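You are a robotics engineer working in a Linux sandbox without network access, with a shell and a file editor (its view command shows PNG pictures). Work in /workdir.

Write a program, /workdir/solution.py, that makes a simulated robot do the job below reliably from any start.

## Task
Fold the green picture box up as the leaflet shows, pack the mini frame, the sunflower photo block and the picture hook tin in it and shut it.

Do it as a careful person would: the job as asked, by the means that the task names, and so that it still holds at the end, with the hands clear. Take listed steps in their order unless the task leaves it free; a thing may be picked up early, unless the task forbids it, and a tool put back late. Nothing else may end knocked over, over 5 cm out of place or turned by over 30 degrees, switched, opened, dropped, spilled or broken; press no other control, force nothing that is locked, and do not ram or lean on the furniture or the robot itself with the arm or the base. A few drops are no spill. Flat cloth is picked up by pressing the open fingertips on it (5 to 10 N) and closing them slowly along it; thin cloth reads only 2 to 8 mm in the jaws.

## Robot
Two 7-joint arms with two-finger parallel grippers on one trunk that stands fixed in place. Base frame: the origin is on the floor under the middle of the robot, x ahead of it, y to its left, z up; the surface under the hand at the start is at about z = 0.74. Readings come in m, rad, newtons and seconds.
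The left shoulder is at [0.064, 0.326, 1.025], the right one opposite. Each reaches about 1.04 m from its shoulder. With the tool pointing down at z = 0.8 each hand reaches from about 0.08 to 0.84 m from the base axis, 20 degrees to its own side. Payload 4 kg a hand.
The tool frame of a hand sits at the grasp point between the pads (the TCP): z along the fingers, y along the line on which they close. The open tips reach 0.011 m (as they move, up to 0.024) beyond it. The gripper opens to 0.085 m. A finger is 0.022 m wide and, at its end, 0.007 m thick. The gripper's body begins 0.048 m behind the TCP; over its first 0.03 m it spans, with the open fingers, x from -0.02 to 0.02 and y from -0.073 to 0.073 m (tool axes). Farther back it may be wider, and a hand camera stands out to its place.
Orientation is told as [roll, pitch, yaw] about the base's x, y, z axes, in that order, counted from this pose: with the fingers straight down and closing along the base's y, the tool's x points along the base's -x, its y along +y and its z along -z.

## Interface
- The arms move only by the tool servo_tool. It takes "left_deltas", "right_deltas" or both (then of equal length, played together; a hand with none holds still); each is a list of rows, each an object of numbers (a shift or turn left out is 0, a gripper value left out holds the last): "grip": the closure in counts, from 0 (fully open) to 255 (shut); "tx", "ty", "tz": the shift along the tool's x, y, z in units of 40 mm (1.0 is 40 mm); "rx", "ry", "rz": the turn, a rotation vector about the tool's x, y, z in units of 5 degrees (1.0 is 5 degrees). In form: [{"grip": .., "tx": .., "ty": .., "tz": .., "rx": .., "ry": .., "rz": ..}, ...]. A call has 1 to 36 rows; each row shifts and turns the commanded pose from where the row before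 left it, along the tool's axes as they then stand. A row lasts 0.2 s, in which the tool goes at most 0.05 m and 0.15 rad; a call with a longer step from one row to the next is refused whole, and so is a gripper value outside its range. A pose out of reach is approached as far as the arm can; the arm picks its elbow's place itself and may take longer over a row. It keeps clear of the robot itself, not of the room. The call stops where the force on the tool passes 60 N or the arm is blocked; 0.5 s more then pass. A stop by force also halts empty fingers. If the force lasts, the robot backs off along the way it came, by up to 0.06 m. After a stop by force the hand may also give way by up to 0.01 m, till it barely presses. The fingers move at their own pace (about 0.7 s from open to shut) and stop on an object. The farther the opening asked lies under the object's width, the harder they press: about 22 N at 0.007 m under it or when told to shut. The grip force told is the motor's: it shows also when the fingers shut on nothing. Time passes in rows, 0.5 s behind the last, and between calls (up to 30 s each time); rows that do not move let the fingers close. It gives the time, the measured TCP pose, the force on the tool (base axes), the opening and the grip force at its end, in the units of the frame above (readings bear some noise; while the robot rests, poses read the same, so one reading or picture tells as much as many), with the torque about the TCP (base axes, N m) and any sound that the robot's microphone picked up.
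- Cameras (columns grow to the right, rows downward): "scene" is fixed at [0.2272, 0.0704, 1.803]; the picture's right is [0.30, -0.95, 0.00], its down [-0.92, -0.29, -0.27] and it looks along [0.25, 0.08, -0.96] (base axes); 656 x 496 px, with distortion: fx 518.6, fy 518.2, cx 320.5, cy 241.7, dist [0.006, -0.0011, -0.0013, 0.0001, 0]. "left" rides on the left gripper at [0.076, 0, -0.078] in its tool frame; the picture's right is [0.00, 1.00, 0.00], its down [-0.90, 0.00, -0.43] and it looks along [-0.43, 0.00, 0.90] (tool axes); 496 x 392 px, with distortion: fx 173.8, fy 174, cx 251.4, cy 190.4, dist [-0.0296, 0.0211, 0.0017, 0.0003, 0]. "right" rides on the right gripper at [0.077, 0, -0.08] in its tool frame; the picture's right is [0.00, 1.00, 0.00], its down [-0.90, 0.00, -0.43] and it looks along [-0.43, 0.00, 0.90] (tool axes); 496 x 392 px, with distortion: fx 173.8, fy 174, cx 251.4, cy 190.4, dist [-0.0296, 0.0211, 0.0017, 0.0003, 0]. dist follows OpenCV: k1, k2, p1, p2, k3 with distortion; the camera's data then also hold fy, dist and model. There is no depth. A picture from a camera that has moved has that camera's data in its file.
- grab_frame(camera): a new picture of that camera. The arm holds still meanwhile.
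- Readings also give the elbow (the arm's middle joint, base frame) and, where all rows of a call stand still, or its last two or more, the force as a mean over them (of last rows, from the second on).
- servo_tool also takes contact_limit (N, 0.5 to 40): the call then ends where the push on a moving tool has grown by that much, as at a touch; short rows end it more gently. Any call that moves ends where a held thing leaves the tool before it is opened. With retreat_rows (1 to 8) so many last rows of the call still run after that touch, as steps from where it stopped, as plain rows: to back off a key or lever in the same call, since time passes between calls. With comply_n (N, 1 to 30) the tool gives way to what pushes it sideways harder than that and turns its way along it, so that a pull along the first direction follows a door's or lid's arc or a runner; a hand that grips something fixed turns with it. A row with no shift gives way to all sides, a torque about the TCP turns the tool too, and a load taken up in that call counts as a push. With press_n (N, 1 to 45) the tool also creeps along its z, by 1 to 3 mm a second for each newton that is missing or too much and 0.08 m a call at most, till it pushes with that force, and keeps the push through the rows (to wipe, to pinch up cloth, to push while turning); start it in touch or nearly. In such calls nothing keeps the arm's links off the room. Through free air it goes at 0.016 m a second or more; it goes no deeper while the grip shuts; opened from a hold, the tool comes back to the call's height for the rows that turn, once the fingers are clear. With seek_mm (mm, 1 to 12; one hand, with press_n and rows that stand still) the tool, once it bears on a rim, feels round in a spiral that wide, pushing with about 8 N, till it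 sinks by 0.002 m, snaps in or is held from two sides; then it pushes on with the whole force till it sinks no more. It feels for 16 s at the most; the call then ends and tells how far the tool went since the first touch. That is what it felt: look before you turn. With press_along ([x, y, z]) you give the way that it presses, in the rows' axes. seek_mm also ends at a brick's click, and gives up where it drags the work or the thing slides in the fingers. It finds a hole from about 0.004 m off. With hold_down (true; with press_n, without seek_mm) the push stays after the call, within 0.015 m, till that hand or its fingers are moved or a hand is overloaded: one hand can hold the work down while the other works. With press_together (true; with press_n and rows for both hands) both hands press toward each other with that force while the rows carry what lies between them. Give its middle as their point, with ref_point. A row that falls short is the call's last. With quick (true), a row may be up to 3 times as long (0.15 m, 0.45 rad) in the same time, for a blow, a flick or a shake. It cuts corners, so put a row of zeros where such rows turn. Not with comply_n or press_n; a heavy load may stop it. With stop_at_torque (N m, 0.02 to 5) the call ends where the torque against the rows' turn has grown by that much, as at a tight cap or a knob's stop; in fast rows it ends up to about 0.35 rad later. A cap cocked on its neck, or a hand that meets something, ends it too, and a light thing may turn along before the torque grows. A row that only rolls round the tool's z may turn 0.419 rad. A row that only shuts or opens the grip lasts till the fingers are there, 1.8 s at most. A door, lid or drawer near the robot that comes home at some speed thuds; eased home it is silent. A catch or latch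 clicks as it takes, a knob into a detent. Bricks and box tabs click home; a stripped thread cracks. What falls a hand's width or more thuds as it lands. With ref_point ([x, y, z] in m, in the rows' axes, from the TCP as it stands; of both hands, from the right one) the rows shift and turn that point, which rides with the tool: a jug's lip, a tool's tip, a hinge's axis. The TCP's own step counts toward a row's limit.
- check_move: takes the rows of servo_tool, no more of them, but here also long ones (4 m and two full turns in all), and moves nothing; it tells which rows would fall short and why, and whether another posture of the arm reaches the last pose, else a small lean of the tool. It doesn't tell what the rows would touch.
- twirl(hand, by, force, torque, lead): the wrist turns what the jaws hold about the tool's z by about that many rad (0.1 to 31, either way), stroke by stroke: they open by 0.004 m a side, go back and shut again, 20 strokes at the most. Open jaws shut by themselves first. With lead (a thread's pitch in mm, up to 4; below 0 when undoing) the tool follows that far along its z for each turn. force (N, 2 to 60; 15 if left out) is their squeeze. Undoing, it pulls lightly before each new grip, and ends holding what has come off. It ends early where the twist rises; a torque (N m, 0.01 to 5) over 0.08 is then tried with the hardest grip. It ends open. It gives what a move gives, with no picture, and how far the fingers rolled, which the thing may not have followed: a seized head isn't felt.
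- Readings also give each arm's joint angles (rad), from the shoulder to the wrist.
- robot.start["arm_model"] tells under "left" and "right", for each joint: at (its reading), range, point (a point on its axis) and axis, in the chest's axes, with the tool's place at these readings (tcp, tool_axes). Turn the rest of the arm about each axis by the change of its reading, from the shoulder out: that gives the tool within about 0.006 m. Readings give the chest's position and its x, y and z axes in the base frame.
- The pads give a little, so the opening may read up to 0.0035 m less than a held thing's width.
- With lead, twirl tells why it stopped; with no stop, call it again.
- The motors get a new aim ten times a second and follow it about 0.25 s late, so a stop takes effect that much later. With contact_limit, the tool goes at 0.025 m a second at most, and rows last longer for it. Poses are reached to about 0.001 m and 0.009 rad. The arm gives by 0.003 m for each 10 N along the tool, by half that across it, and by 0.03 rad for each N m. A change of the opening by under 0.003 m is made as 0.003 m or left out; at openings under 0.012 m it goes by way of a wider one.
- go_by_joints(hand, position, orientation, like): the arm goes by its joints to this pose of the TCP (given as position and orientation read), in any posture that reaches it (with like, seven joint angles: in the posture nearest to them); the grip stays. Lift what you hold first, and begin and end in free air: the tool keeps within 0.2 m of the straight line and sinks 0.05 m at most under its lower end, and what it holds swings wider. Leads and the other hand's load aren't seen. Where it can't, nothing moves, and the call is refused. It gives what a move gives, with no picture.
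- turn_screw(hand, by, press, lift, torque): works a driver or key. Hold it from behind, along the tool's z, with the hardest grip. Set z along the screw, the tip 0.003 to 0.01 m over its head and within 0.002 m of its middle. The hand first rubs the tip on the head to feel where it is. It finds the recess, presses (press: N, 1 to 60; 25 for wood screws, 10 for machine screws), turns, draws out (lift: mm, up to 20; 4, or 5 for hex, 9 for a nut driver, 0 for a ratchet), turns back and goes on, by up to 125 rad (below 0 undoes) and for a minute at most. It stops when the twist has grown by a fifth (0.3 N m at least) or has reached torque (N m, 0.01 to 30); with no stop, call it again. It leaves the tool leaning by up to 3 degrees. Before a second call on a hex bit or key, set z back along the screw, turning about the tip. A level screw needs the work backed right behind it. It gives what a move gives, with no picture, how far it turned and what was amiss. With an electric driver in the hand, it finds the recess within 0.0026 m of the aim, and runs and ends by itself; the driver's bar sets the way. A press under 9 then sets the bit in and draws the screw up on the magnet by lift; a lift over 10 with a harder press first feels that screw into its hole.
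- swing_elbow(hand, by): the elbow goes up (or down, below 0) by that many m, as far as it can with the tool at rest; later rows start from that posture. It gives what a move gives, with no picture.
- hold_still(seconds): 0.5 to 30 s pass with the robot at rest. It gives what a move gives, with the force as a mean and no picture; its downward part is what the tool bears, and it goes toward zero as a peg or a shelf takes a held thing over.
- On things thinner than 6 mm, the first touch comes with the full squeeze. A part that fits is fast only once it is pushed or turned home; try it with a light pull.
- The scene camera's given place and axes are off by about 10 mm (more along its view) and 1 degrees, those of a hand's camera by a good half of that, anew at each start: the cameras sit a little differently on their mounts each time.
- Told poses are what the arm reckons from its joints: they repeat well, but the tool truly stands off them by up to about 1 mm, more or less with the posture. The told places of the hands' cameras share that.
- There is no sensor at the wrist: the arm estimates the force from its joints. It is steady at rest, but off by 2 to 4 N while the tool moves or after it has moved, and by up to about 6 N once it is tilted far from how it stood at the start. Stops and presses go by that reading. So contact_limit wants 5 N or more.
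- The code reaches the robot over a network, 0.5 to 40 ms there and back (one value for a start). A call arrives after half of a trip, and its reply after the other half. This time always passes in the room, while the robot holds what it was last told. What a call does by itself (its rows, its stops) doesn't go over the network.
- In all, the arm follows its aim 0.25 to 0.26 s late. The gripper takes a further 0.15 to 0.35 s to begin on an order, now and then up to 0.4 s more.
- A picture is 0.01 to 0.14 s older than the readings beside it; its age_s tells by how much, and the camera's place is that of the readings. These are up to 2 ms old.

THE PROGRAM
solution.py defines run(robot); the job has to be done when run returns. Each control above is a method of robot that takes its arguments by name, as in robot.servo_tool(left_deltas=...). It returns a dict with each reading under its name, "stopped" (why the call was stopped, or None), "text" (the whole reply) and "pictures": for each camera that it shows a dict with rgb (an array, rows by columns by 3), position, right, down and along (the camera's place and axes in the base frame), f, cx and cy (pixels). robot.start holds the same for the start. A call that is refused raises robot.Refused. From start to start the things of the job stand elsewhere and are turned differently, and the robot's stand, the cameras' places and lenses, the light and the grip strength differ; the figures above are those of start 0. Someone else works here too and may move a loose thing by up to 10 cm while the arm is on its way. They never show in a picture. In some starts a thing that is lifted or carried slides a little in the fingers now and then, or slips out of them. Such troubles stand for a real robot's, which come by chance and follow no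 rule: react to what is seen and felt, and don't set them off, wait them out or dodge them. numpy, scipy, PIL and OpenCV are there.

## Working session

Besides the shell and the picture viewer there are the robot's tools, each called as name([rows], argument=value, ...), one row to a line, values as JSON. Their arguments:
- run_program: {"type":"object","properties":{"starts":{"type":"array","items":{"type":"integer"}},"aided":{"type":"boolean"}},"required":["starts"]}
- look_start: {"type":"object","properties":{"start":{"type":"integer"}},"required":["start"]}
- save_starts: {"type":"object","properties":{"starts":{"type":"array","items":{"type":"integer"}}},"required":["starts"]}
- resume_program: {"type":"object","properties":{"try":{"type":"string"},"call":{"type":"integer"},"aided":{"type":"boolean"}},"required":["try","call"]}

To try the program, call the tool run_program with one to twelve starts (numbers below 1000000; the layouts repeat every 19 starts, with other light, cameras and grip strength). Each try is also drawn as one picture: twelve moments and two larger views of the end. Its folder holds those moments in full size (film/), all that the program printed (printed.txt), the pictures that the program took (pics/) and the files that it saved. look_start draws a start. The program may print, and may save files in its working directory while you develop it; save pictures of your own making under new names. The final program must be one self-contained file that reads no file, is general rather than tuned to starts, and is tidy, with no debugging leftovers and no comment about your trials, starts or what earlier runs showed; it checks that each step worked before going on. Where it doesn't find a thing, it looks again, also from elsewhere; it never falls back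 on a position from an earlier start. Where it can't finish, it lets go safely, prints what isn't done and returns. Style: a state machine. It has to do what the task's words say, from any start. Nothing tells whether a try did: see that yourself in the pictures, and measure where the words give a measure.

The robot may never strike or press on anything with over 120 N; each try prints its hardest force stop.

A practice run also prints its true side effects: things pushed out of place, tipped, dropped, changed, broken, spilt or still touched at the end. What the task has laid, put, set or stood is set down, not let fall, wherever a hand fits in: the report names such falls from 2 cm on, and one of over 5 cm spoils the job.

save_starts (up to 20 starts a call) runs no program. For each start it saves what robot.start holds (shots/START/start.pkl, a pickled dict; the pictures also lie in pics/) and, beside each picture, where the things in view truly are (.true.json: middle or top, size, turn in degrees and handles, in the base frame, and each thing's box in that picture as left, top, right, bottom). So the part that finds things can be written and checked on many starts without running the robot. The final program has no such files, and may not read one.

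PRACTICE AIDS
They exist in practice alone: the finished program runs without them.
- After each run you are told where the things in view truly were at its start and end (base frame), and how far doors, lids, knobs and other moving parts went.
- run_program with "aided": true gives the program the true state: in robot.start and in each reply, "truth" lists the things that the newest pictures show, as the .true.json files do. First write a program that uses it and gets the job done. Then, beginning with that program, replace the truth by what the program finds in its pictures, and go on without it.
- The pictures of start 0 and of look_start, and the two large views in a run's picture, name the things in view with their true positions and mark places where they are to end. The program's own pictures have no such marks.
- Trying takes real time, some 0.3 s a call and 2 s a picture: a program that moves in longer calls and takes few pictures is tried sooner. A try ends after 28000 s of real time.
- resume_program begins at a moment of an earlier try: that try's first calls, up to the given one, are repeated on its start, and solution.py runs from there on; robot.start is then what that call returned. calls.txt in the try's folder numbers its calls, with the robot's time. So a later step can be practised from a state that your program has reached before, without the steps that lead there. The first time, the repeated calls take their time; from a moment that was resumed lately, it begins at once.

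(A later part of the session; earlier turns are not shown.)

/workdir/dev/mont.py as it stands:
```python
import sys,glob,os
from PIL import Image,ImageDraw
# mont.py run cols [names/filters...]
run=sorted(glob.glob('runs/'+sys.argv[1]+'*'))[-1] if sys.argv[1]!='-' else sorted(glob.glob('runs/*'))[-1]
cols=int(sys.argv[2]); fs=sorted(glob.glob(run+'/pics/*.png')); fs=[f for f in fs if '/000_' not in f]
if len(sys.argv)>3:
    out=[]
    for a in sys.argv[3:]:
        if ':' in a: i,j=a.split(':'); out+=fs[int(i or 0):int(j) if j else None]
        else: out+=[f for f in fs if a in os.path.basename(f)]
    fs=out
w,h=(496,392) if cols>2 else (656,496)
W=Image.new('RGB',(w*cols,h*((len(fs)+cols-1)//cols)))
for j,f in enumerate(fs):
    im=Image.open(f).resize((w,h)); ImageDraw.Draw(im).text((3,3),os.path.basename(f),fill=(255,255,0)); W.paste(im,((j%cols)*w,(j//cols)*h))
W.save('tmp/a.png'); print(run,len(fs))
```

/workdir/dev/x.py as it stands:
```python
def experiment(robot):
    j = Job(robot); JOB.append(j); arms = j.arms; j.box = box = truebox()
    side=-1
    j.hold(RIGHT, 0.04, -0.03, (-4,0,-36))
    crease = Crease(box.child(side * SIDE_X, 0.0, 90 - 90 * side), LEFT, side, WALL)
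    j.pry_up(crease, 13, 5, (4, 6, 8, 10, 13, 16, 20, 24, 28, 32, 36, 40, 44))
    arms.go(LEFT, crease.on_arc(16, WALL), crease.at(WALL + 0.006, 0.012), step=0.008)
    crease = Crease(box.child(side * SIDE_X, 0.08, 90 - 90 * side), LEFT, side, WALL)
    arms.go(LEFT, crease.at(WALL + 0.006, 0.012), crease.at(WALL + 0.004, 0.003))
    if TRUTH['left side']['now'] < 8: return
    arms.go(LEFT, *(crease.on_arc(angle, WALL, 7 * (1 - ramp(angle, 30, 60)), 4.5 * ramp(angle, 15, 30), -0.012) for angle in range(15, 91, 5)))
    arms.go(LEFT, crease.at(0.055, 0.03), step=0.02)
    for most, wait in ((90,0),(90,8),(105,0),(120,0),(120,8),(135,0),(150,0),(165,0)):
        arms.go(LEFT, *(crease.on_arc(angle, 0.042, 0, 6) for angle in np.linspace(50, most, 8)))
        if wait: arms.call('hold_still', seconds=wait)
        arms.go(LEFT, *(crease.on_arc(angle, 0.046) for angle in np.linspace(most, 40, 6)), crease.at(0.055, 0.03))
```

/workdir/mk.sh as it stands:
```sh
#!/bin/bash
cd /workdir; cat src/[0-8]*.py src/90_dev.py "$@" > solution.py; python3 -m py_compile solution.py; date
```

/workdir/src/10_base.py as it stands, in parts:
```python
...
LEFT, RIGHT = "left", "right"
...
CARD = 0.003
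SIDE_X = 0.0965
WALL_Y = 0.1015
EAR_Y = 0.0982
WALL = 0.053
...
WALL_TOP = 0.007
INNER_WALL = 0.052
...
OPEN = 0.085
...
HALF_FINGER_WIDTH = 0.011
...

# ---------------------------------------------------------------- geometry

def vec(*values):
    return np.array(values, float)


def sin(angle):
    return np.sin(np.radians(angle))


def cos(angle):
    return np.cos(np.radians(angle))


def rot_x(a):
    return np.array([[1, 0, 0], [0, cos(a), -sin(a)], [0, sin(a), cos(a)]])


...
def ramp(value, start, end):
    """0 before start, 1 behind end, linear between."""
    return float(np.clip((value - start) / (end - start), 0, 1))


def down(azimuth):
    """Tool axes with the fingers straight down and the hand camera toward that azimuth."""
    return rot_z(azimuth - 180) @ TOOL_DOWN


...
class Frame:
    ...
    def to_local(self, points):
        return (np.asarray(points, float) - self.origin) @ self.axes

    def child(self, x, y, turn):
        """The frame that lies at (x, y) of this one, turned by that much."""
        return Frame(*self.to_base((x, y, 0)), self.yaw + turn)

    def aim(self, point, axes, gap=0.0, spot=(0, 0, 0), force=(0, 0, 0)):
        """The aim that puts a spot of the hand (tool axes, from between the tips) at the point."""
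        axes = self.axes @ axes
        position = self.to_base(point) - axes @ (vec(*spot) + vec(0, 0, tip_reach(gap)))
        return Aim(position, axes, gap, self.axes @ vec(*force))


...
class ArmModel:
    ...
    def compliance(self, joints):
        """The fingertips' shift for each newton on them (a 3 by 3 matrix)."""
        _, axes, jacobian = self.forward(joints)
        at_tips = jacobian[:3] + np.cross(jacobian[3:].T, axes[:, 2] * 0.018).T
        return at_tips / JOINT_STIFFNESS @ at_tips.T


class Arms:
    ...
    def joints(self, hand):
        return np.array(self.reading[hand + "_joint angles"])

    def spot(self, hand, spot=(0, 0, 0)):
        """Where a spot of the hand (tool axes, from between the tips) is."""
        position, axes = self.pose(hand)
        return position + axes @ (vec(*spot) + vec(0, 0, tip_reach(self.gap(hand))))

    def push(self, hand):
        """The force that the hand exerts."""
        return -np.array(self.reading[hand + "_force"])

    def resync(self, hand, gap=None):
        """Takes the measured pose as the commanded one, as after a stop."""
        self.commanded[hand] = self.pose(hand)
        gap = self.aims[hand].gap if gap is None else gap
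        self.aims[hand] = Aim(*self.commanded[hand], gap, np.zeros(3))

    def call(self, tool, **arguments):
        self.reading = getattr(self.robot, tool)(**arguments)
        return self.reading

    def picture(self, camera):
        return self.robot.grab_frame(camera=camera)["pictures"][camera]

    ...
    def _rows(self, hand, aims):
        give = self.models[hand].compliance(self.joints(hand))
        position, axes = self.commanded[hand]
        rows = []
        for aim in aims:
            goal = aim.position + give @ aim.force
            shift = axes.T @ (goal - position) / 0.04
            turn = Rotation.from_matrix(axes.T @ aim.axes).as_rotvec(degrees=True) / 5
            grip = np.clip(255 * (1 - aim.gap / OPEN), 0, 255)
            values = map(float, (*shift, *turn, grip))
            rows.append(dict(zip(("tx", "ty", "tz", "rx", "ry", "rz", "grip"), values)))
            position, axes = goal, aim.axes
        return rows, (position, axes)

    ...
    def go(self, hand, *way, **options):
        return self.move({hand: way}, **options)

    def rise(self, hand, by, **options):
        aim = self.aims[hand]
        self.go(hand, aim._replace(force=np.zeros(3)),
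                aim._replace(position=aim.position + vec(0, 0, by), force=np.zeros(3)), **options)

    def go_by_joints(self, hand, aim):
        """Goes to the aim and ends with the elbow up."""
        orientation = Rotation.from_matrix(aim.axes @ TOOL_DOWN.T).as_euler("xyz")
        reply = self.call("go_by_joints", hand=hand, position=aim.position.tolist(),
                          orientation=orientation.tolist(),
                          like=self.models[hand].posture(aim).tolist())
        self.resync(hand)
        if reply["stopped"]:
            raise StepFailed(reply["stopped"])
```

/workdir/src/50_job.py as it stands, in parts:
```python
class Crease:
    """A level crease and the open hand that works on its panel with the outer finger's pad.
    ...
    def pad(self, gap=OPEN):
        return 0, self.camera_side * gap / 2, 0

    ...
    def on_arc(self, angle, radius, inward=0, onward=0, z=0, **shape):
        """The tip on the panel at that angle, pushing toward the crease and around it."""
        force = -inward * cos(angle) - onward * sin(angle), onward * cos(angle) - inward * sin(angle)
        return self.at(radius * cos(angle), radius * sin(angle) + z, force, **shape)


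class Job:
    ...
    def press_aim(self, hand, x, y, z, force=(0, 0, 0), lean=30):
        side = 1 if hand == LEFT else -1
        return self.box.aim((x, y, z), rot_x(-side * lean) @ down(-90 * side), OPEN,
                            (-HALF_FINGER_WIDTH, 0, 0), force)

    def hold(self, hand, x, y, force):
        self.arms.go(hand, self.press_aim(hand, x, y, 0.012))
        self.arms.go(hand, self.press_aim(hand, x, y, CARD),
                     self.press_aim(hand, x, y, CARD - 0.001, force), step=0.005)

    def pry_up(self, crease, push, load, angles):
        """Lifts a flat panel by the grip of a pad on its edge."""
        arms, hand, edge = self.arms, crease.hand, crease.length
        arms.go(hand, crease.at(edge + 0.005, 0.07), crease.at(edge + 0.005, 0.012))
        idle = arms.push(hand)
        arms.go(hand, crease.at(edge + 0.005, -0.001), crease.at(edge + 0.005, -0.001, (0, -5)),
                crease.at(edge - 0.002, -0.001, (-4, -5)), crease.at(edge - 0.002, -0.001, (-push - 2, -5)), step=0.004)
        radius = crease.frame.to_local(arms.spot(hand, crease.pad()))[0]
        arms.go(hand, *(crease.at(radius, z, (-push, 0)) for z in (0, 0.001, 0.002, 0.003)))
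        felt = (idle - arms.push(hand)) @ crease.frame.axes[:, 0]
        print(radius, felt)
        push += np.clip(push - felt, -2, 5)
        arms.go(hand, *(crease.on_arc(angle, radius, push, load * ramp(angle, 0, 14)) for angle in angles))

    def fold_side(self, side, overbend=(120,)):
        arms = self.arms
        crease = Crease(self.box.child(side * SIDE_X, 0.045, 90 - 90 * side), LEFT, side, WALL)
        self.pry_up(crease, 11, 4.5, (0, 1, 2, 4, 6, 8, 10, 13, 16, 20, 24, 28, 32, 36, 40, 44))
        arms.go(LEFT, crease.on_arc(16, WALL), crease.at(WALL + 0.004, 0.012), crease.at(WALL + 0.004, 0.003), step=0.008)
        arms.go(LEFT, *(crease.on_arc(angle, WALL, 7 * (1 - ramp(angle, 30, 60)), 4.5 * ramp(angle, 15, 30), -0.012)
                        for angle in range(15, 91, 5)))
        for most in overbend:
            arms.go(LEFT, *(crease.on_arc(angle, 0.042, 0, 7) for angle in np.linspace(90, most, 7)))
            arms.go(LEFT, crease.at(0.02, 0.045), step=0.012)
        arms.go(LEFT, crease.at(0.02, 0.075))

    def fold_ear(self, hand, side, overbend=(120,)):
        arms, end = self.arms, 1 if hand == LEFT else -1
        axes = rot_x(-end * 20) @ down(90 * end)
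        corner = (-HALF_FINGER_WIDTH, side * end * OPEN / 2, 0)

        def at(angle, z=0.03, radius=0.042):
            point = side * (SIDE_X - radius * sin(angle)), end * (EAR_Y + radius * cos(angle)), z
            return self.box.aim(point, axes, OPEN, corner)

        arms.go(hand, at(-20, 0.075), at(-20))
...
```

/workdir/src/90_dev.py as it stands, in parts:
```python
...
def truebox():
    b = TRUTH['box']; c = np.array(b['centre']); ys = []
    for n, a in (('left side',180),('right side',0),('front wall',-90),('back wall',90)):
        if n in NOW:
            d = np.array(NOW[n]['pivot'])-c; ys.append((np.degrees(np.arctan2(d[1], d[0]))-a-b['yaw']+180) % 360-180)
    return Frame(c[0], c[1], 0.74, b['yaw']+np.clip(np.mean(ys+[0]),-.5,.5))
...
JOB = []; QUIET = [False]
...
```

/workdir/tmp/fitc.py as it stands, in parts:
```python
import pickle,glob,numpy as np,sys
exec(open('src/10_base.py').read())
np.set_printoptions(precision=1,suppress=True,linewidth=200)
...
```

resume_program(try="012_start0", call=3, aided=true)

```text
start 0: the program ran to its end; ended at 34 s after 2 calls; force stops 0; side effects: picture box is still touched; picture: runs/016_start0/film.png
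truly, at the start (base frame, m): green picture box middle [0.552, 0.218, 0.741], turned -10.0 degrees; mini frame middle [0.479, -0.131, 0.748], turned -62.0 degrees; green picture box inside top [0.553, 0.22, 0.743], turned -10.0 degrees; sunflower photo block middle [0.664, -0.159, 0.748], turned -14.0 degrees; picture hook tin middle [0.409, -0.04, 0.748], turned -66.0 degrees; green picture box left side middle [0.431, 0.24, 0.741], turned to 0.0 degrees (shut 90.0, open 0.0); green picture box left back ear middle [0.454, 0.366, 0.741], turned to 0.0 degrees (shut 90.0, open 0.0); green picture box back wall middle [0.575, 0.344, 0.741], turned to -0.0 degrees (shut 90.0, open 0.0); green picture box left front ear middle [0.408, 0.115, 0.741], turned to -0.0 degrees (shut 90.0, open 0.0); green picture box front wall middle [0.529, 0.092, 0.741], turned to -0.0 degrees (shut 90.0, open 0.0); green picture box wall top middle [0.524, 0.062, 0.741], turned to -0.0 degrees (shut 90.0, open 0.0); green picture box right side middle [0.673, 0.196, 0.741], turned to 0.0 degrees (shut 90.0, open 0.0); green picture box left lid wing middle [0.487, 0.489, 0.741], turned to 0.0 degrees (shut 90.0, open 0.0); green picture box inner wall middle [0.518, 0.033, 0.741], turned to 0.0 degrees (shut 90.0, open 0.0); green picture box right back ear middle [0.696, 0.321, 0.741], turned to 0.0 degrees (shut 90.0, open 0.0); green picture box lid middle [0.598, 0.465, 0.741], turned to 0.0 degrees (shut 90.0, open 0.0)
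truly, at the end (base frame, m): green picture box middle [0.552, 0.218, 0.741], turned -10.0 degrees; mini frame middle [0.479, -0.131, 0.748], turned -62.0 degrees; green picture box inside top [0.552, 0.219, 0.743], turned -10.0 degrees; sunflower photo block middle [0.664, -0.159, 0.748], turned -14.0 degrees; picture hook tin middle [0.409, -0.04, 0.748], turned -66.0 degrees; green picture box right side middle [0.673, 0.195, 0.742], turned to 0.0 degrees (shut 90.0, open 0.0); green picture box front wall middle [0.528, 0.091, 0.742], turned to 0.0 degrees (shut 90.0, open 0.0); green picture box right front ear middle [0.65, 0.07, 0.742], turned to 0.0 degrees (shut 90.0, open 0.0); green picture box wall top middle [0.523, 0.062, 0.742], turned to -0.0 degrees (shut 90.0, open 0.0); green picture box back wall middle [0.575, 0.344, 0.741], turned to -0.0 degrees (shut 90.0, open 0.0); green picture box left side middle [0.431, 0.24, 0.742], turned to 0.0 degrees (shut 90.0, open 0.0); green picture box inner wall middle [0.518, 0.033, 0.742], turned to -0.0 degrees (shut 90.0, open 0.0); green picture box right back ear middle [0.696, 0.321, 0.742], turned to 0.0 degrees (shut 90.0, open 0.0); green picture box left front ear middle [0.408, 0.114, 0.742], turned to 0.0 degrees (shut 90.0, open 0.0); green picture box left back ear middle [0.454, 0.365, 0.742], turned to 0.0 degrees (shut 90.0, open 0.0); green picture box leaflet middle [0.857, 0.22, 0.873], turned -99.0 degrees
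truly, parts that move: green picture box left side turns from 90 (shut) to 0 (open) degrees: 0 at the start, 0 to 0 on the way, 0 at the end; green picture box left back ear turns from 90 (shut) to 0 (open) degrees: 0 at the start, 0 to 0 on the way, 0 at the end; green picture box back wall turns from 90 (shut) to 0 (open) degrees: -0 at the start, -0 to -0 on the way, -0 at the end; green picture box left front ear turns from 90 (shut) to 0 (open) degrees: -0 at the start, -0 to -0 on the way, 0 at the end; green picture box front wall turns from 90 (shut) to 0 (open) degrees: -0 at the start, -0 to -0 on the way, 0 at the end; green picture box wall top turns from 90 (shut) to 0 (open) degrees: -0 at the start, -0 to -0 on the way, -0 at the end; green picture box right side turns from 90 (shut) to 0 (open) degrees: 0 at the start, 0 to 0 on the way, 0 at the end; green picture box left lid wing turns from 90 (shut) to 0 (open) degrees: 0 at the start, 0 to 0 on the way, 0 at the end
1 32s hold:310 box=0.552,0.218,0.741,-10,0  |r 40.1,-19.5,18.1 F-3,-1,1 g85.0
2 34s hold:311 box=0.552,0.218,0.741,-10,0  |r 35.9,-21.0,8.2 F-3,1,-2 g86.6
   >> stops so far: 1  
   >> stopped in row 7 (right hand): the arm was blocked; the commanded pose is now the measured one  [0.309, 1.189, -0.7, 1.232, 0.522, 0.452, 0.469]
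FAILED stopped in row 7 (right hand): the arm was blocked; the commanded pose is now the measured one
```

```bash
cd /workdir && python3 - <<'EOF'
s=open('src/10_base.py').read()
s=s.replace('''            goal = aim.position + give @ aim.force
''','''            lead = give @ aim.force
            goal = aim.position + lead / max(1, np.linalg.norm(lead) / LONGEST_LEAD)
''').replace('''

# ---------------------------------------------------------------- geometry''','''LONGEST_LEAD = 0.031


# ---------------------------------------------------------------- geometry''',1)
open('src/10_base.py','w').write(s)
EOF
./mk.sh dev/x.py
```

```text
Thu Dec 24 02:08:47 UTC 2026
```

resume_program(try="012_start0", call=3, aided=true)

```text
start 0: the program ran to its end; ended at 101 s after 28 calls; force stops 0; side effects: picture box is still touched; picture: runs/017_start0/film.png
truly, at the start (base frame, m): green picture box middle [0.552, 0.218, 0.741], turned -10.0 degrees; mini frame middle [0.479, -0.131, 0.748], turned -62.0 degrees; green picture box inside top [0.553, 0.22, 0.743], turned -10.0 degrees; sunflower photo block middle [0.664, -0.159, 0.748], turned -14.0 degrees; picture hook tin middle [0.409, -0.04, 0.748], turned -66.0 degrees; green picture box left side middle [0.431, 0.24, 0.741], turned to 0.0 degrees (shut 90.0, open 0.0); green picture box left back ear middle [0.454, 0.366, 0.741], turned to 0.0 degrees (shut 90.0, open 0.0); green picture box back wall middle [0.575, 0.344, 0.741], turned to -0.0 degrees (shut 90.0, open 0.0); green picture box left front ear middle [0.408, 0.115, 0.741], turned to -0.0 degrees (shut 90.0, open 0.0); green picture box front wall middle [0.529, 0.092, 0.741], turned to -0.0 degrees (shut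 90.0, open 0.0); green picture box wall top middle [0.524, 0.062, 0.741], turned to -0.0 degrees (shut 90.0, open 0.0); green picture box right side middle [0.673, 0.196, 0.741], turned to 0.0 degrees (shut 90.0, open 0.0); green picture box left lid wing middle [0.487, 0.489, 0.741], turned to 0.0 degrees (shut 90.0, open 0.0); green picture box inner wall middle [0.518, 0.033, 0.741], turned to 0.0 degrees (shut 90.0, open 0.0); green picture box right back ear middle [0.696, 0.321, 0.741], turned to 0.0 degrees (shut 90.0, open 0.0); green picture box lid middle [0.598, 0.465, 0.741], turned to 0.0 degrees (shut 90.0, open 0.0)
truly, at the end (base frame, m): green picture box middle [0.553, 0.217, 0.741], turned -11.0 degrees; mini frame middle [0.479, -0.131, 0.748], turned -62.0 degrees; green picture box inside top [0.553, 0.218, 0.743], turned -11.0 degrees; sunflower photo block middle [0.664, -0.159, 0.748], turned -14.0 degrees; picture hook tin middle [0.409, -0.04, 0.748], turned -66.0 degrees; green picture box left back ear middle [0.47, 0.361, 0.766], turned to -14.8 degrees (shut 90.0, open 0.0); green picture box left side middle [0.454, 0.235, 0.768], turned to 80.5 degrees (shut 90.0, open 0.0); green picture box right side middle [0.674, 0.194, 0.742], turned to 0.1 degrees (shut 90.0, open 0.0); green picture box front wall middle [0.529, 0.091, 0.741], turned to 0.0 degrees (shut 90.0, open 0.0); green picture box back wall middle [0.576, 0.343, 0.742], turned to 0.1 degrees (shut 90.0, open 0.0); green picture box right front ear middle [0.65, 0.069, 0.742], turned to 0.0 degrees (shut 90.0, open 0.0); green picture box wall top middle [0.524, 0.061, 0.742], turned to -0.0 degrees (shut 90.0, open 0.0); green picture box inner wall middle [0.518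, 0.032, 0.742], turned to -0.0 degrees (shut 90.0, open 0.0); green picture box left front ear middle [0.423, 0.112, 0.766], turned to -14.8 degrees (shut 90.0, open 0.0); green picture box right back ear middle [0.697, 0.319, 0.742], turned to 0.1 degrees (shut 90.0, open 0.0); green picture box left lid wing middle [0.489, 0.488, 0.742], turned to -0.0 degrees (shut 90.0, open 0.0)
truly, parts that move: green picture box left side turns from 90 (shut) to 0 (open) degrees: 0 at the start, 0 to 147.1 on the way, 80.5 at the end; green picture box left back ear turns from 90 (shut) to 0 (open) degrees: 0 at the start, -25 to 0 on the way, -14.8 at the end; green picture box back wall turns from 90 (shut) to 0 (open) degrees: -0 at the start, -0 to 0.1 on the way, 0.1 at the end; green picture box left front ear turns from 90 (shut) to 0 (open) degrees: -0 at the start, -25 to -0 on the way, -14.8 at the end; green picture box front wall turns from 90 (shut) to 0 (open) degrees: -0 at the start, -0 to -0 on the way, 0 at the end; green picture box wall top turns from 90 (shut) to 0 (open) degrees: -0 at the start, -0 to -0 on the way, -0 at the end; green picture box right side turns from 90 (shut) to 0 (open) degrees: 0 at the start, 0 to 0.1 on the way, 0.1 at the end; green picture box left lid wing turns from 90 (shut) to 0 (open) degrees: 0 at the start, 0 to 0 on the way, -0 at the end
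1 32s hold:312 box=0.552,0.218,0.741,-10,0  |r 40.1,-19.5,18.1 F-3,-1,1 g85.0
2 34s hold:313 box=0.552,0.218,0.741,-10,0  |r 36.3,-20.6,7.3 F-6,-6,-27 g86.6
3 36s pry_up:319 box=0.552,0.218,0.741,-10,0  |l -113.3,-0.9,14.2 F2,1,-2 g85.0
4 39s pry_up:321 box=0.552,0.218,0.741,-10,0  |l -106.1,-0.3,2.0 F14,2,-2 g85.4
5 40s pry_up:324 box=0.552,0.218,0.741,-10,0 Ls=6 |l -105.6,-0.4,6.2 F10,2,1 g85.4
0.052087130603706476 8.46920703580046
6 43s pry_up:328 box=0.553,0.217,0.741,-11,0 Ls=10 |l -84.7,-0.2,40.7 F1,1,-0 g85.0
7 45s experiment:418 box=0.553,0.217,0.741,-11,0 Ls=10 |l -115.6,-0.3,14.6 F1,0,-2 g85.0
8 46s experiment:420 box=0.553,0.217,0.741,-11,0 Ls=10 |l -113.5,79.8,5.1 F2,-0,-1 g85.0
9 50s experiment:422 box=0.553,0.217,0.741,-11,0 Ls=88 |l -56.3,80.3,45.0 F6,1,-3 g85.4
10 51s experiment:423 box=0.553,0.217,0.741,-11,0 Ls=42 |l -111.6,79.7,32.8 F1,0,-1 g85.0
11 53s experiment:425 box=0.553,0.217,0.741,-11,0 Ls=90 |l -55.1,80.5,45.9 F5,-1,-3 g85.0
12 55s experiment:427 box=0.553,0.217,0.741,-11,0 Ls=45 |l -111.6,79.5,32.4 F2,-0,1 g85.0
13 57s experiment:425 box=0.553,0.217,0.741,-11,0 Ls=91 |l -54.9,80.3,45.5 F6,1,-1 g85.0
14 66s experiment:426 box=0.553,0.217,0.741,-11,0 Ls=91
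15 68s experiment:427 box=0.553,0.217,0.741,-11,0 Ls=52 |l -111.6,80.1,32.1 F1,-2,-0 g85.0
16 70s experiment:425 box=0.553,0.217,0.741,-11,0 Ls=105 |l -44.2,80.5,44.3 F5,-1,-1 g85.0
17 72s experiment:427 box=0.553,0.217,0.741,-11,0 Ls=55 |l -110.9,79.7,33.0 F0,-0,-1 g85.0
18 74s experiment:425 box=0.553,0.217,0.741,-11,0 Ls=119 |l -33.4,80.6,40.5 F4,1,-5 g85.0
19 76s experiment:427 box=0.553,0.217,0.741,-11,0 Ls=60 |l -111.9,80.1,32.3 F3,2,-1 g85.0
20 78s experiment:425 box=0.553,0.217,0.741,-11,0 Ls=120 |l -33.1,81.1,40.1 F5,-1,-5 g85.0
21 86s experiment:426 box=0.553,0.217,0.741,-11,0 Ls=121
22 88s experiment:427 box=0.553,0.217,0.741,-11,0 Ls=71 |l -111.1,80.4,32.3 F1,0,-2 g85.0
23 91s experiment:425 box=0.553,0.217,0.741,-11,0 Ls=134 |l -24.2,80.8,34.2 F2,-0,-8 g85.0
24 93s experiment:427 box=0.553,0.217,0.741,-11,0 Ls=74 |l -110.6,80.3,33.2 F1,0,1 g85.0
25 95s experiment:425 box=0.553,0.217,0.741,-11,0 Ls=141 LF=-11 LB=-11 |l -20.3,81.0,29.4 F6,1,-15 g85.4
26 97s experiment:427 box=0.553,0.217,0.741,-11,0 Ls=77 LF=-2 LB=-2 |l -110.4,80.1,33.4 F-1,-0,-1 g85.0
27 99s experiment:425 box=0.553,0.217,0.741,-11,0 Ls=147 LF=-25 LB=-25 |l -18.3,80.5,24.6 F12,0,-24 g85.4
28 101s experiment:427 box=0.553,0.217,0.741,-11,0 Ls=80 LF=-15 LB=-15 |l -111.5,79.4,32.7 F1,1,0 g85.0
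```

```bash
cd /workdir && python3 - <<'EOF'
s=open('src/10_base.py').read()
s=s.replace('''    def go_by_joints(self''','''    def bear_down(self, hand, force):
        """Builds up that force on what the tips touch, and keeps it."""
        lead = self.models[hand].compliance(self.joints(hand)) @ force
        along = lead / np.linalg.norm(lead)
        position, axes = self.commanded[hand]
        self.go(hand, self.aims[hand], press_n=min(float(force @ along), 45.0), hold_down=True,
                press_along=(axes.T @ along).tolist())

    def let_up(self, hand, by):
        """Ends bear_down and lifts the hand."""
        self.rise(hand, by + 0.015, step=0.012)
        self.resync(hand)

    def wait(self, seconds):
        self.call("hold_still", seconds=seconds)

    def go_by_joints(self''')
open('src/10_base.py','w').write(s)
s=open('src/50_job.py').read()
i=s.index('    def hold')
s=s[:i]+'''    def hold(self, hand, x, y, force):
        force = vec(*force)
        self.arms.go(hand, self.press_aim(hand, x, y, 0.012))
        self.arms.go(hand, self.press_aim(hand, x, y, CARD),
                     self.press_aim(hand, x, y, CARD - 0.001, force * min(1, 24 / -force[2])), step=0.005)
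        if -force[2] > 24:
            self.arms.bear_down(hand, self.box.axes @ force)

    def pry_up(self, crease, push, load, angles):
        """Lifts a flat panel by the grip of a pad on its edge."""
        arms, hand, edge = self.arms, crease.hand, crease.length
        arms.go(hand, crease.at(edge + 0.005, 0.07), crease.at(edge + 0.005, 0.012))
        idle = arms.push(hand)
        arms.go(hand, crease.at(edge + 0.005, -0.001), crease.at(edge + 0.005, -0.001, (0, -5)),
                crease.at(edge - 0.002, -0.001, (-4, -5)), crease.at(edge - 0.002, -0.001, (-push - 2, -5)), step=0.004)
        radius = crease.frame.to_local(arms.spot(hand, crease.pad()))[0] - 0.0015
        arms.go(hand, *(crease.at(radius, z, (-push, 0)) for z in (0, 0.001, 0.002, 0.003)))
        felt = (idle - arms.push(hand)) @ crease.frame.axes[:, 0]
        print(radius, felt)
        push += np.clip(push - felt, -2, 5)
        arms.go(hand, *(crease.on_arc(angle, radius, push, load * ramp(angle, 0, 14)) for angle in angles))

    def fold_side(self, side, wait):
        arms = self.arms
        crease = Crease(self.box.child(side * SIDE_X, 0, 90 - 90 * side), LEFT, side, WALL)
        self.pry_up(crease, 14, 6, (4, 6, 8, 10, 13, 16, 20, 24, 28, 32, 36))
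        leave = crease.on_arc(14, WALL), crease.at(WALL + 0.007, 0.012)
        crease = Crease(self.box.child(side * SIDE_X, 0.08, 90 - 90 * side), LEFT, side, WALL)
        arms.go(LEFT, *leave, crease.at(WALL + 0.007, 0.01), crease.at(WALL + 0.004, 0.003), step=0.015)
        arms.go(LEFT, *(crease.on_arc(angle, WALL - 0.011 * ramp(angle, 40, 90), 7 * (1 - ramp(angle, 30, 60)),
                                      5 * ramp(angle, 12, 30), -0.009 * (1 - ramp(angle, 40, 90)))
                        for angle in np.linspace(12, 132, 21)))
        arms.wait(wait)
        arms.go(LEFT, crease.on_arc(100, 0.046), crease.at(0.03, 0.045), crease.at(0.03, 0.075), step=0.015)

    def fold_ear(self, hand, side, wait):
        arms, end = self.arms, 1 if hand == LEFT else -1
        axes = rot_x(-end * 20) @ down(90 * end)
        corner = (-HALF_FINGER_WIDTH, side * end * OPEN / 2, 0)

        def at(angle, z=0.03, radius=0.042):
            point = side * (SIDE_X - radius * sin(angle)), end * (EAR_Y + radius * cos(angle)), z
            return self.box.aim(point, axes, OPEN, corner)

        arms.go(hand, at(-25, 0.075), at(-25))
        arms.go(hand, *map(at, np.linspace(-10, 123, 12)))
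        arms.wait(wait)
        arms.go(hand, at(90), at(55), at(55, 0.075), step=0.02)
'''
open('src/50_job.py','w').write(s)
EOF
cat > dev/x.py <<'EOF'
def experiment(robot):
    j = Job(robot); JOB.append(j); a = j.arms; j.box = box = truebox()
    j.hold(RIGHT, 0.04, -0.03, (-5,0,-42)); j.fold_side(-1, 15)
    a.let_up(RIGHT, 0.01); j.box = truebox()
    j.hold(RIGHT, -0.025, -0.03, (5,0,-42)); j.fold_side(1, 25)
    j.box = truebox()
    j.fold_ear(LEFT, 1, 5); j.fold_ear(LEFT, -1, 15)
    a.picture('left'); a.picture('right'); a.picture('scene')
EOF
./mk.sh dev/x.py
```

```text
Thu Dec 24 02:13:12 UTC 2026
```

resume_program(try="012_start0", call=3, aided=true)

```text
start 0: the program ran to its end; ended at 152 s after 34 calls; force stops 0; side effects: picture box is still touched; picture: runs/018_start0/film.png
truly, at the start (base frame, m): green picture box middle [0.552, 0.218, 0.741], turned -10.0 degrees; mini frame middle [0.479, -0.131, 0.748], turned -62.0 degrees; green picture box inside top [0.553, 0.22, 0.743], turned -10.0 degrees; sunflower photo block middle [0.664, -0.159, 0.748], turned -14.0 degrees; picture hook tin middle [0.409, -0.04, 0.748], turned -66.0 degrees; green picture box left side middle [0.431, 0.24, 0.741], turned to 0.0 degrees (shut 90.0, open 0.0); green picture box left back ear middle [0.454, 0.366, 0.741], turned to 0.0 degrees (shut 90.0, open 0.0); green picture box back wall middle [0.575, 0.344, 0.741], turned to -0.0 degrees (shut 90.0, open 0.0); green picture box left front ear middle [0.408, 0.115, 0.741], turned to -0.0 degrees (shut 90.0, open 0.0); green picture box front wall middle [0.529, 0.092, 0.741], turned to -0.0 degrees (shut 90.0, open 0.0); green picture box wall top middle [0.524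, 0.062, 0.741], turned to -0.0 degrees (shut 90.0, open 0.0); green picture box right side middle [0.673, 0.196, 0.741], turned to 0.0 degrees (shut 90.0, open 0.0); green picture box left lid wing middle [0.487, 0.489, 0.741], turned to 0.0 degrees (shut 90.0, open 0.0); green picture box inner wall middle [0.518, 0.033, 0.741], turned to 0.0 degrees (shut 90.0, open 0.0); green picture box right back ear middle [0.696, 0.321, 0.741], turned to 0.0 degrees (shut 90.0, open 0.0); green picture box lid middle [0.598, 0.465, 0.741], turned to 0.0 degrees (shut 90.0, open 0.0)
truly, at the end (base frame, m): green picture box middle [0.548, 0.213, 0.741], turned -10.0 degrees; mini frame middle [0.479, -0.131, 0.748], turned -62.0 degrees; green picture box inside top [0.548, 0.215, 0.743], turned -10.0 degrees; sunflower photo block middle [0.664, -0.159, 0.748], turned -14.0 degrees; picture hook tin middle [0.409, -0.04, 0.748], turned -66.0 degrees; green picture box left back ear middle [0.492, 0.332, 0.774], turned to 73.1 degrees (shut 90.0, open 0.0); green picture box left side middle [0.446, 0.231, 0.767], turned to 76.2 degrees (shut 90.0, open 0.0); green picture box back wall middle [0.57, 0.34, 0.741], turned to 0.1 degrees (shut 90.0, open 0.0); green picture box front wall middle [0.526, 0.087, 0.742], turned to 0.0 degrees (shut 90.0, open 0.0); green picture box right back ear middle [0.64, 0.307, 0.773], turned to 70.9 degrees (shut 90.0, open 0.0); green picture box left front ear middle [0.424, 0.105, 0.767], turned to 0.0 degrees (shut 90.0, open 0.0); green picture box right side middle [0.649, 0.196, 0.767], turned to 77.2 degrees (shut 90.0, open 0.0); green picture box wall top middle [0.52, 0.058, 0.742], turned to -0.0 degrees (shut 90.0, open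 0.0); green picture box lid middle [0.591, 0.461, 0.742], turned to -0.1 degrees (shut 90.0, open 0.0); green picture box inner wall middle [0.515, 0.029, 0.742], turned to -0.0 degrees (shut 90.0, open 0.0); green picture box right front ear middle [0.627, 0.07, 0.767], turned to 0.0 degrees (shut 90.0, open 0.0)
truly, parts that move: green picture box left side turns from 90 (shut) to 0 (open) degrees: 0 at the start, 0 to 131.2 on the way, 76.2 at the end; green picture box left back ear turns from 90 (shut) to 0 (open) degrees: 0 at the start, 0 to 124.7 on the way, 73.1 at the end; green picture box back wall turns from 90 (shut) to 0 (open) degrees: -0 at the start, -0 to 0.1 on the way, 0.1 at the end; green picture box left front ear turns from 90 (shut) to 0 (open) degrees: -0 at the start, -0 to -0 on the way, 0 at the end; green picture box front wall turns from 90 (shut) to 0 (open) degrees: -0 at the start, -0 to -0 on the way, 0 at the end; green picture box wall top turns from 90 (shut) to 0 (open) degrees: -0 at the start, -0 to -0 on the way, -0 at the end; green picture box right side turns from 90 (shut) to 0 (open) degrees: 0 at the start, 0 to 131.7 on the way, 77.2 at the end; green picture box left lid wing turns from 90 (shut) to 0 (open) degrees: 0 at the start, 0 to 0 on the way, 0 at the end
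4
0.05061936433762679 12.046426447626912
7 43s pry_up:347 box=0.552,0.218,0.741,-10,0 Ls=39 |l -94.0,-0.5,34.1 F12,4,-3 g85.4
8 46s fold_side:355 box=0.552,0.217,0.741,-10,0 Ls=16 |l -112.2,80.0,6.1 F1,1,-2 g85.0
9 50s fold_side:356 box=0.552,0.217,0.741,-10,0 Ls=131 |l -25.0,80.5,36.3 F3,-1,-4 g85.0
10 66s wait:281 box=0.552,0.217,0.741,-10,0 Ls=131
11 69s fold_side:360 box=0.552,0.217,0.741,-10,0 Ls=78 |l -85.0,80.4,77.6 F1,0,0 g85.0
12 71s let_up:277 box=0.551,0.216,0.741,-11,0 Ls=78 |r 34.2,-24.0,18.6 F-1,1,0 g85.0
13 72s hold:329 box=0.551,0.216,0.741,-11,0 Ls=78 |r -24.7,-19.8,17.7 F-2,-1,0 g85.0
14 74s hold:330 box=0.551,0.216,0.741,-11,0 Ls=78 |r -25.1,-20.4,7.7 F-1,-7,-21 g85.4
15 74s bear_down:272 box=0.551,0.216,0.741,-11,0 Ls=78 |r -25.3,-20.5,7.6 F-3,-9,-25 g85.4
16 76s pry_up:338 box=0.551,0.216,0.741,-11,0 Ls=78 |l 111.6,-0.6,13.8 F2,0,1 g85.0
17 79s pry_up:340 box=0.550,0.215,0.741,-11,0 Ls=78 |l 106.5,0.8,0.9 F-11,-0,-8 g85.4
18 80s pry_up:343 box=0.549,0.215,0.741,-10,0 Ls=78 Rs=1 |l 105.8,0.2,2.2 F-12,1,-0 g85.4
0.050208875732641246 14.136403840636223
19 83s pry_up:347 box=0.548,0.215,0.741,-10,0 Ls=78 Rs=33 |l 97.3,0.4,29.5 F-14,-1,-3 g85.4
20 86s fold_side:355 box=0.548,0.215,0.741,-10,0 Ls=78 Rs=12 |l 113.6,80.2,5.2 F2,0,1 g85.0
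21 90s fold_side:356 box=0.547,0.214,0.741,-10,0 Ls=78 Rs=130 |l 28.5,81.8,33.3 F-1,1,-4 g85.0
22 116s wait:281 box=0.547,0.214,0.741,-10,0 Ls=78 Rs=132
23 118s fold_side:360 box=0.547,0.214,0.741,-10,0 Ls=78 Rs=78 |l 87.7,81.6,78.2 F1,0,2 g85.0
24 119s fold_ear:371 box=0.547,0.214,0.741,-10,0 Ls=78 Rs=78 |l 71.1,146.9,27.2 F2,-0,-2 g85.0
25 122s fold_ear:372 box=0.548,0.214,0.741,-10,0 Ls=78 Rs=79 RB=123 |l 16.6,86.0,27.4 F1,-0,0 g85.0
26 128s wait:281 box=0.548,0.214,0.741,-10,0 Ls=78 Rs=79 RB=123
27 130s fold_ear:374 box=0.548,0.214,0.741,-10,0 Ls=78 Rs=77 RB=71 |l 17.7,132.4,71.9 F1,2,1 g85.0
28 131s fold_ear:371 box=0.548,0.214,0.741,-10,0 Ls=78 Rs=77 RB=71 |l -74.0,146.4,27.7 F1,0,-1 g85.0
29 134s fold_ear:372 box=0.548,0.214,0.741,-10,0 Ls=77 Rs=77 LB=125 RB=71 |l -20.2,86.2,27.6 F1,-2,-1 g85.0
30 150s wait:281 box=0.548,0.213,0.741,-10,0 Ls=77 Rs=77 LB=124 RB=71
31 152s fold_ear:374 box=0.548,0.213,0.741,-10,0 Ls=76 Rs=77 LB=73 RB=71 |l -21.7,133.9,72.6 F1,0,-0 g85.0
32 pic left experiment:437 box=0.548,0.213,0.741,-10,0 Ls=76 Rs=77 LB=73 RB=71
33 pic right experiment:437 box=0.548,0.213,0.741,-10,0 Ls=76 Rs=77 LB=73 RB=71
34 pic scene experiment:437 box=0.548,0.213,0.741,-10,0 Ls=76 Rs=77 LB=73 RB=71
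```

```bash
cd /workdir && python3 -c "
import pickle,numpy as np
L=pickle.load(open('runs/018_start0/log.pkl','rb'))
for n,rep,cmd,a in L:
    if n in (2,3,4,5,6,7,8,10,14,15,16,17,19,22,26,31): print(n,rep['t'],rep['right_force'],rep['right_position'],a.get('press_n'))
print(L[2][1]['text'][:600])
"; python3 dev/mont.py - 3
```

```text
2 33.7 [6.7, 2.8, 22.4] [0.5834, 0.1854, 0.7569] None
3 34.4 [8.4, 6.9, 26.0] [0.5823, 0.1857, 0.7565] 38.15561853507358
4 36.7 [9.1, 8.1, 34.7] [0.5814, 0.1857, 0.7564] None
5 39.1 [9.4, 8.4, 34.5] [0.5813, 0.1856, 0.7564] None
6 40.4 [9.3, 8.1, 34.5] [0.5814, 0.1856, 0.7564] None
7 43.1 [9.3, 8.1, 34.5] [0.5814, 0.1855, 0.7564] None
8 45.8 [8.5, 7.8, 34.8] [0.5814, 0.1854, 0.7564] None
10 66.1 [8.3, 6.1, 36.4] [0.5809, 0.185, 0.7559] None
14 73.5 [2.6, 6.7, 21.1] [0.5214, 0.1949, 0.7572] None
15 74.2 [4.2, 8.7, 24.6] [0.5212, 0.1948, 0.7571] 35.64893143513476
16 76.5 [3.8, 10.9, 31.8] [0.5205, 0.1944, 0.757] None
17 78.8 [3.5, 10.2, 32.6] [0.5201, 0.1941, 0.7569] None
19 82.9 [0.1, 8.7, 34.7] [0.5175, 0.1932, 0.7569] None
22 115.8 [-0.1, 7.6, 35.1] [0.5175, 0.1924, 0.7566] None
26 127.7 [-0.3, 6.4, 35.7] [0.5176, 0.1922, 0.7566] None
31 151.6 [-0.9, 5.5, 37.1] [0.5177, 0.1918, 0.7569] None
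t: 34.4
left_position: [0.4798, 0.3602, 0.9914]
left_orientation: [0.004, 0.0, -1.571]
left_force: [0.4, 0.5, 0.8]
left_moment: [-0.22, -0.04, -0.11]
left_finger_gap: 0.085
left_finger_force: 0.0
left_joint angles: [-0.054, 0.316, 0.03, 1.66, -0.01, 1.162, -1.484]
left_elbow: [0.1909, 0.3419, 1.425]
right_position: [0.5823, 0.1857, 0.7565]
right_orientation: [0.022, 0.562, -1.756]
right_force: [8.4, 6.9, 26.0]
right_still pressing with: 38.2
right_moment: [0.08, 0.37, -0.03]
right_finger_gap: 0.0866
right_finger_force: 1.5
right_joint angles: [0.311, 1.194, -0.703, 1.222, 0.524, 0.464, 0.471]

runs/018_start0 3
```

View /workdir/tmp/a.png

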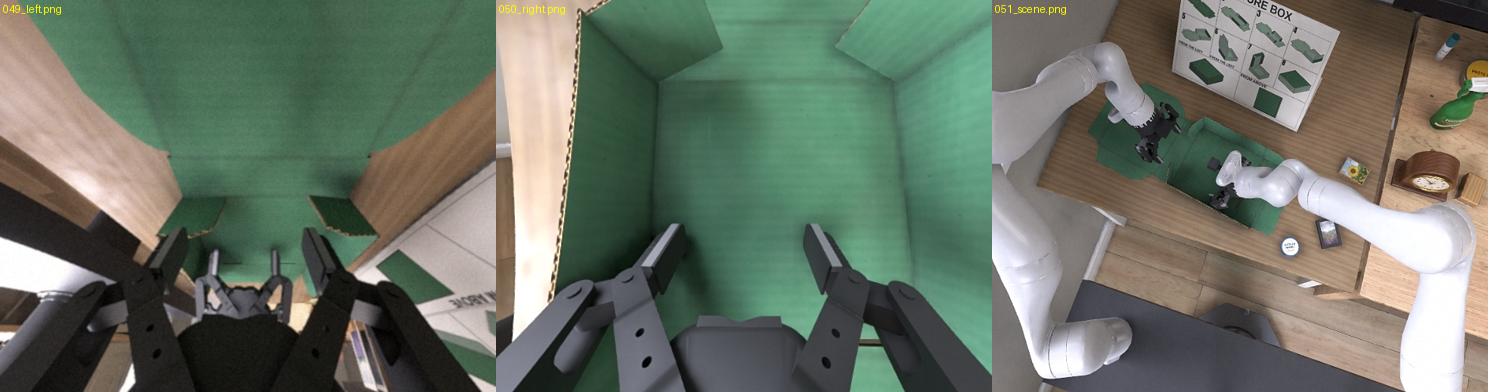

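```bash
cd /workdir && python3 - <<'EOF'
s=open('src/10_base.py').read()
i=s.index('    def bear_down'); k=s.index('    def let_up')
s=s[:i]+'''    def bear_down(self, hand, aim):
        """Comes down on the aim, builds up its force and keeps it."""
        idle = self.push(hand)
        part = aim.force * min(1, 20 / np.linalg.norm(aim.force))
        self.go(hand, aim._replace(force=np.zeros(3)), aim._replace(force=part), step=0.005)
        part = part + np.clip(part - (self.push(hand) - idle), -6, 6)
        lead = self.models[hand].compliance(self.joints(hand)) @ part
        along = lead / np.linalg.norm(lead)
        self.go(hand, aim._replace(force=part))
        self.go(hand, *[self.aims[hand]] * 3, press_n=min(float(aim.force @ along), 45.0),
                hold_down=True, press_along=(aim.axes.T @ along).tolist())

'''+s[k:]
open('src/10_base.py','w').write(s)
s=open('src/50_job.py').read()
i=s.index('    def hold'); k=s.index('    def pry_up')
s=s[:i]+'''    def hold(self, hand, x, y, force):
        self.arms.go(hand, self.press_aim(hand, x, y, 0.012))
        self.arms.bear_down(hand, self.press_aim(hand, x, y, CARD - 0.001, force))

'''+s[k:]
i=s.index('    def fold_ear')
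s=s[:i]+'''    def fold_ear(self, hand, side, wait=4):
        arms, end = self.arms, 1 if hand == LEFT else -1
        axes = rot_x(-end * 20) @ down(90)
        corner = (-end * HALF_FINGER_WIDTH, side * OPEN / 2, 0)

        def at(angle, z=0.03, radius=0.042):
            point = side * (SIDE_X + 0.005 - radius * sin(angle)), end * (EAR_Y + radius * cos(angle)), z
            return self.box.aim(point, axes, OPEN, corner)

        arms.go(hand, at(-25, 0.078), at(-25), *map(at, np.linspace(-10, 126, 10)))
        arms.wait(wait)
        arms.go(hand, at(90), at(55), at(55, 0.078), step=0.025)

    def fold_front(self):
        arms = self.arms
        crease = Crease(self.box.child(0, -WALL_Y, -90), RIGHT, 1, WALL + WALL_TOP + INNER_WALL)
        self.pry_up(crease, 8, 3, (2, 3, 5, 7, 10, 13, 16, 20, 24, 28, 32, 36, 40, 45, 50))

        def inner(out, z, gap=0.0, force=(0, 0)):
            return crease.at(out + gap, z, force, 0, gap)

        arms.go(RIGHT, crease.on_arc(35, 0.112), crease.on_arc(20, 0.112), crease.at(0.125, 0.05), step=0.02)
        arms.go(RIGHT, inner(0.125, 0.05), inner(0.125, 0.02))
        arms.go(RIGHT, *(inner((0.109 - 0.009 * ramp(a, 45, 90)) * cos(a) + 0.006, 0.109 * sin(a) - 0.009) for a in range(15, 91, 5)))
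        arms.go(RIGHT, *(inner(0.0085 - 0.0485 * sin(a), 0.056 + 0.046 * cos(a), 0.045, (-5 * cos(a), -5 * sin(a))) for a in range(0, 46, 9)))
        arms.go(RIGHT, *(inner(0.0085 - 0.0485 * sin(a), 0.056 + 0.046 * cos(a), 0.045, (-5 * cos(a), -5 * sin(a))) for a in range(54, 91, 9)))
        arms.picture(LEFT)
        arms.go(RIGHT, inner(-0.041, 0.033, 0.045, (0, -7)), step=0.005)
        arms.picture(RIGHT)
        arms.go(RIGHT, *[crease.at(0.003, 0.033, (0, -4), 0, 0.032)] * 3)
        arms.go(RIGHT, crease.at(0.003, 0.02, (0, -4), 0, 0.032), step=0.005)
        arms.go(RIGHT, *[crease.at(0.0015, 0.016, (0, 0), 0, 0.01)._replace(gap=0.0)] * 4)
'''
open('src/50_job.py','w').write(s)
EOF
cat > dev/x.py <<'EOF'
def experiment(robot):
    j = Job(robot); JOB.append(j); a = j.arms; j.box = box = truebox()
    a.let_up(RIGHT, 0.02); a.go(RIGHT, j.press_aim(RIGHT, 0, -0.04, 0.08), j.press_aim(RIGHT, 0, -0.14, 0.09))
    a.go(LEFT, box.aim((0,0.1,0.1), rot_x(-20)@down(0), OPEN), j.press_aim(LEFT, 0, 0.04, 0.08))
    j.hold(LEFT, 0, 0.04, (0,-2,-30)); j.box = truebox()
    j.fold_ear(RIGHT, 1); j.fold_ear(RIGHT, -1)
    j.box = truebox()
    j.fold_front()
    a.picture('left'); a.picture('right'); a.picture('scene')
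EOF
./mk.sh dev/x.py; tail -5 runs/018_start0/calls.txt
```

```text
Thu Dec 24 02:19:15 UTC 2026
33 149.6 s hold_still
34 151.6 s servo_tool
35 151.6 s grab_frame
36 151.6 s grab_frame
37 151.7 s grab_frame
```

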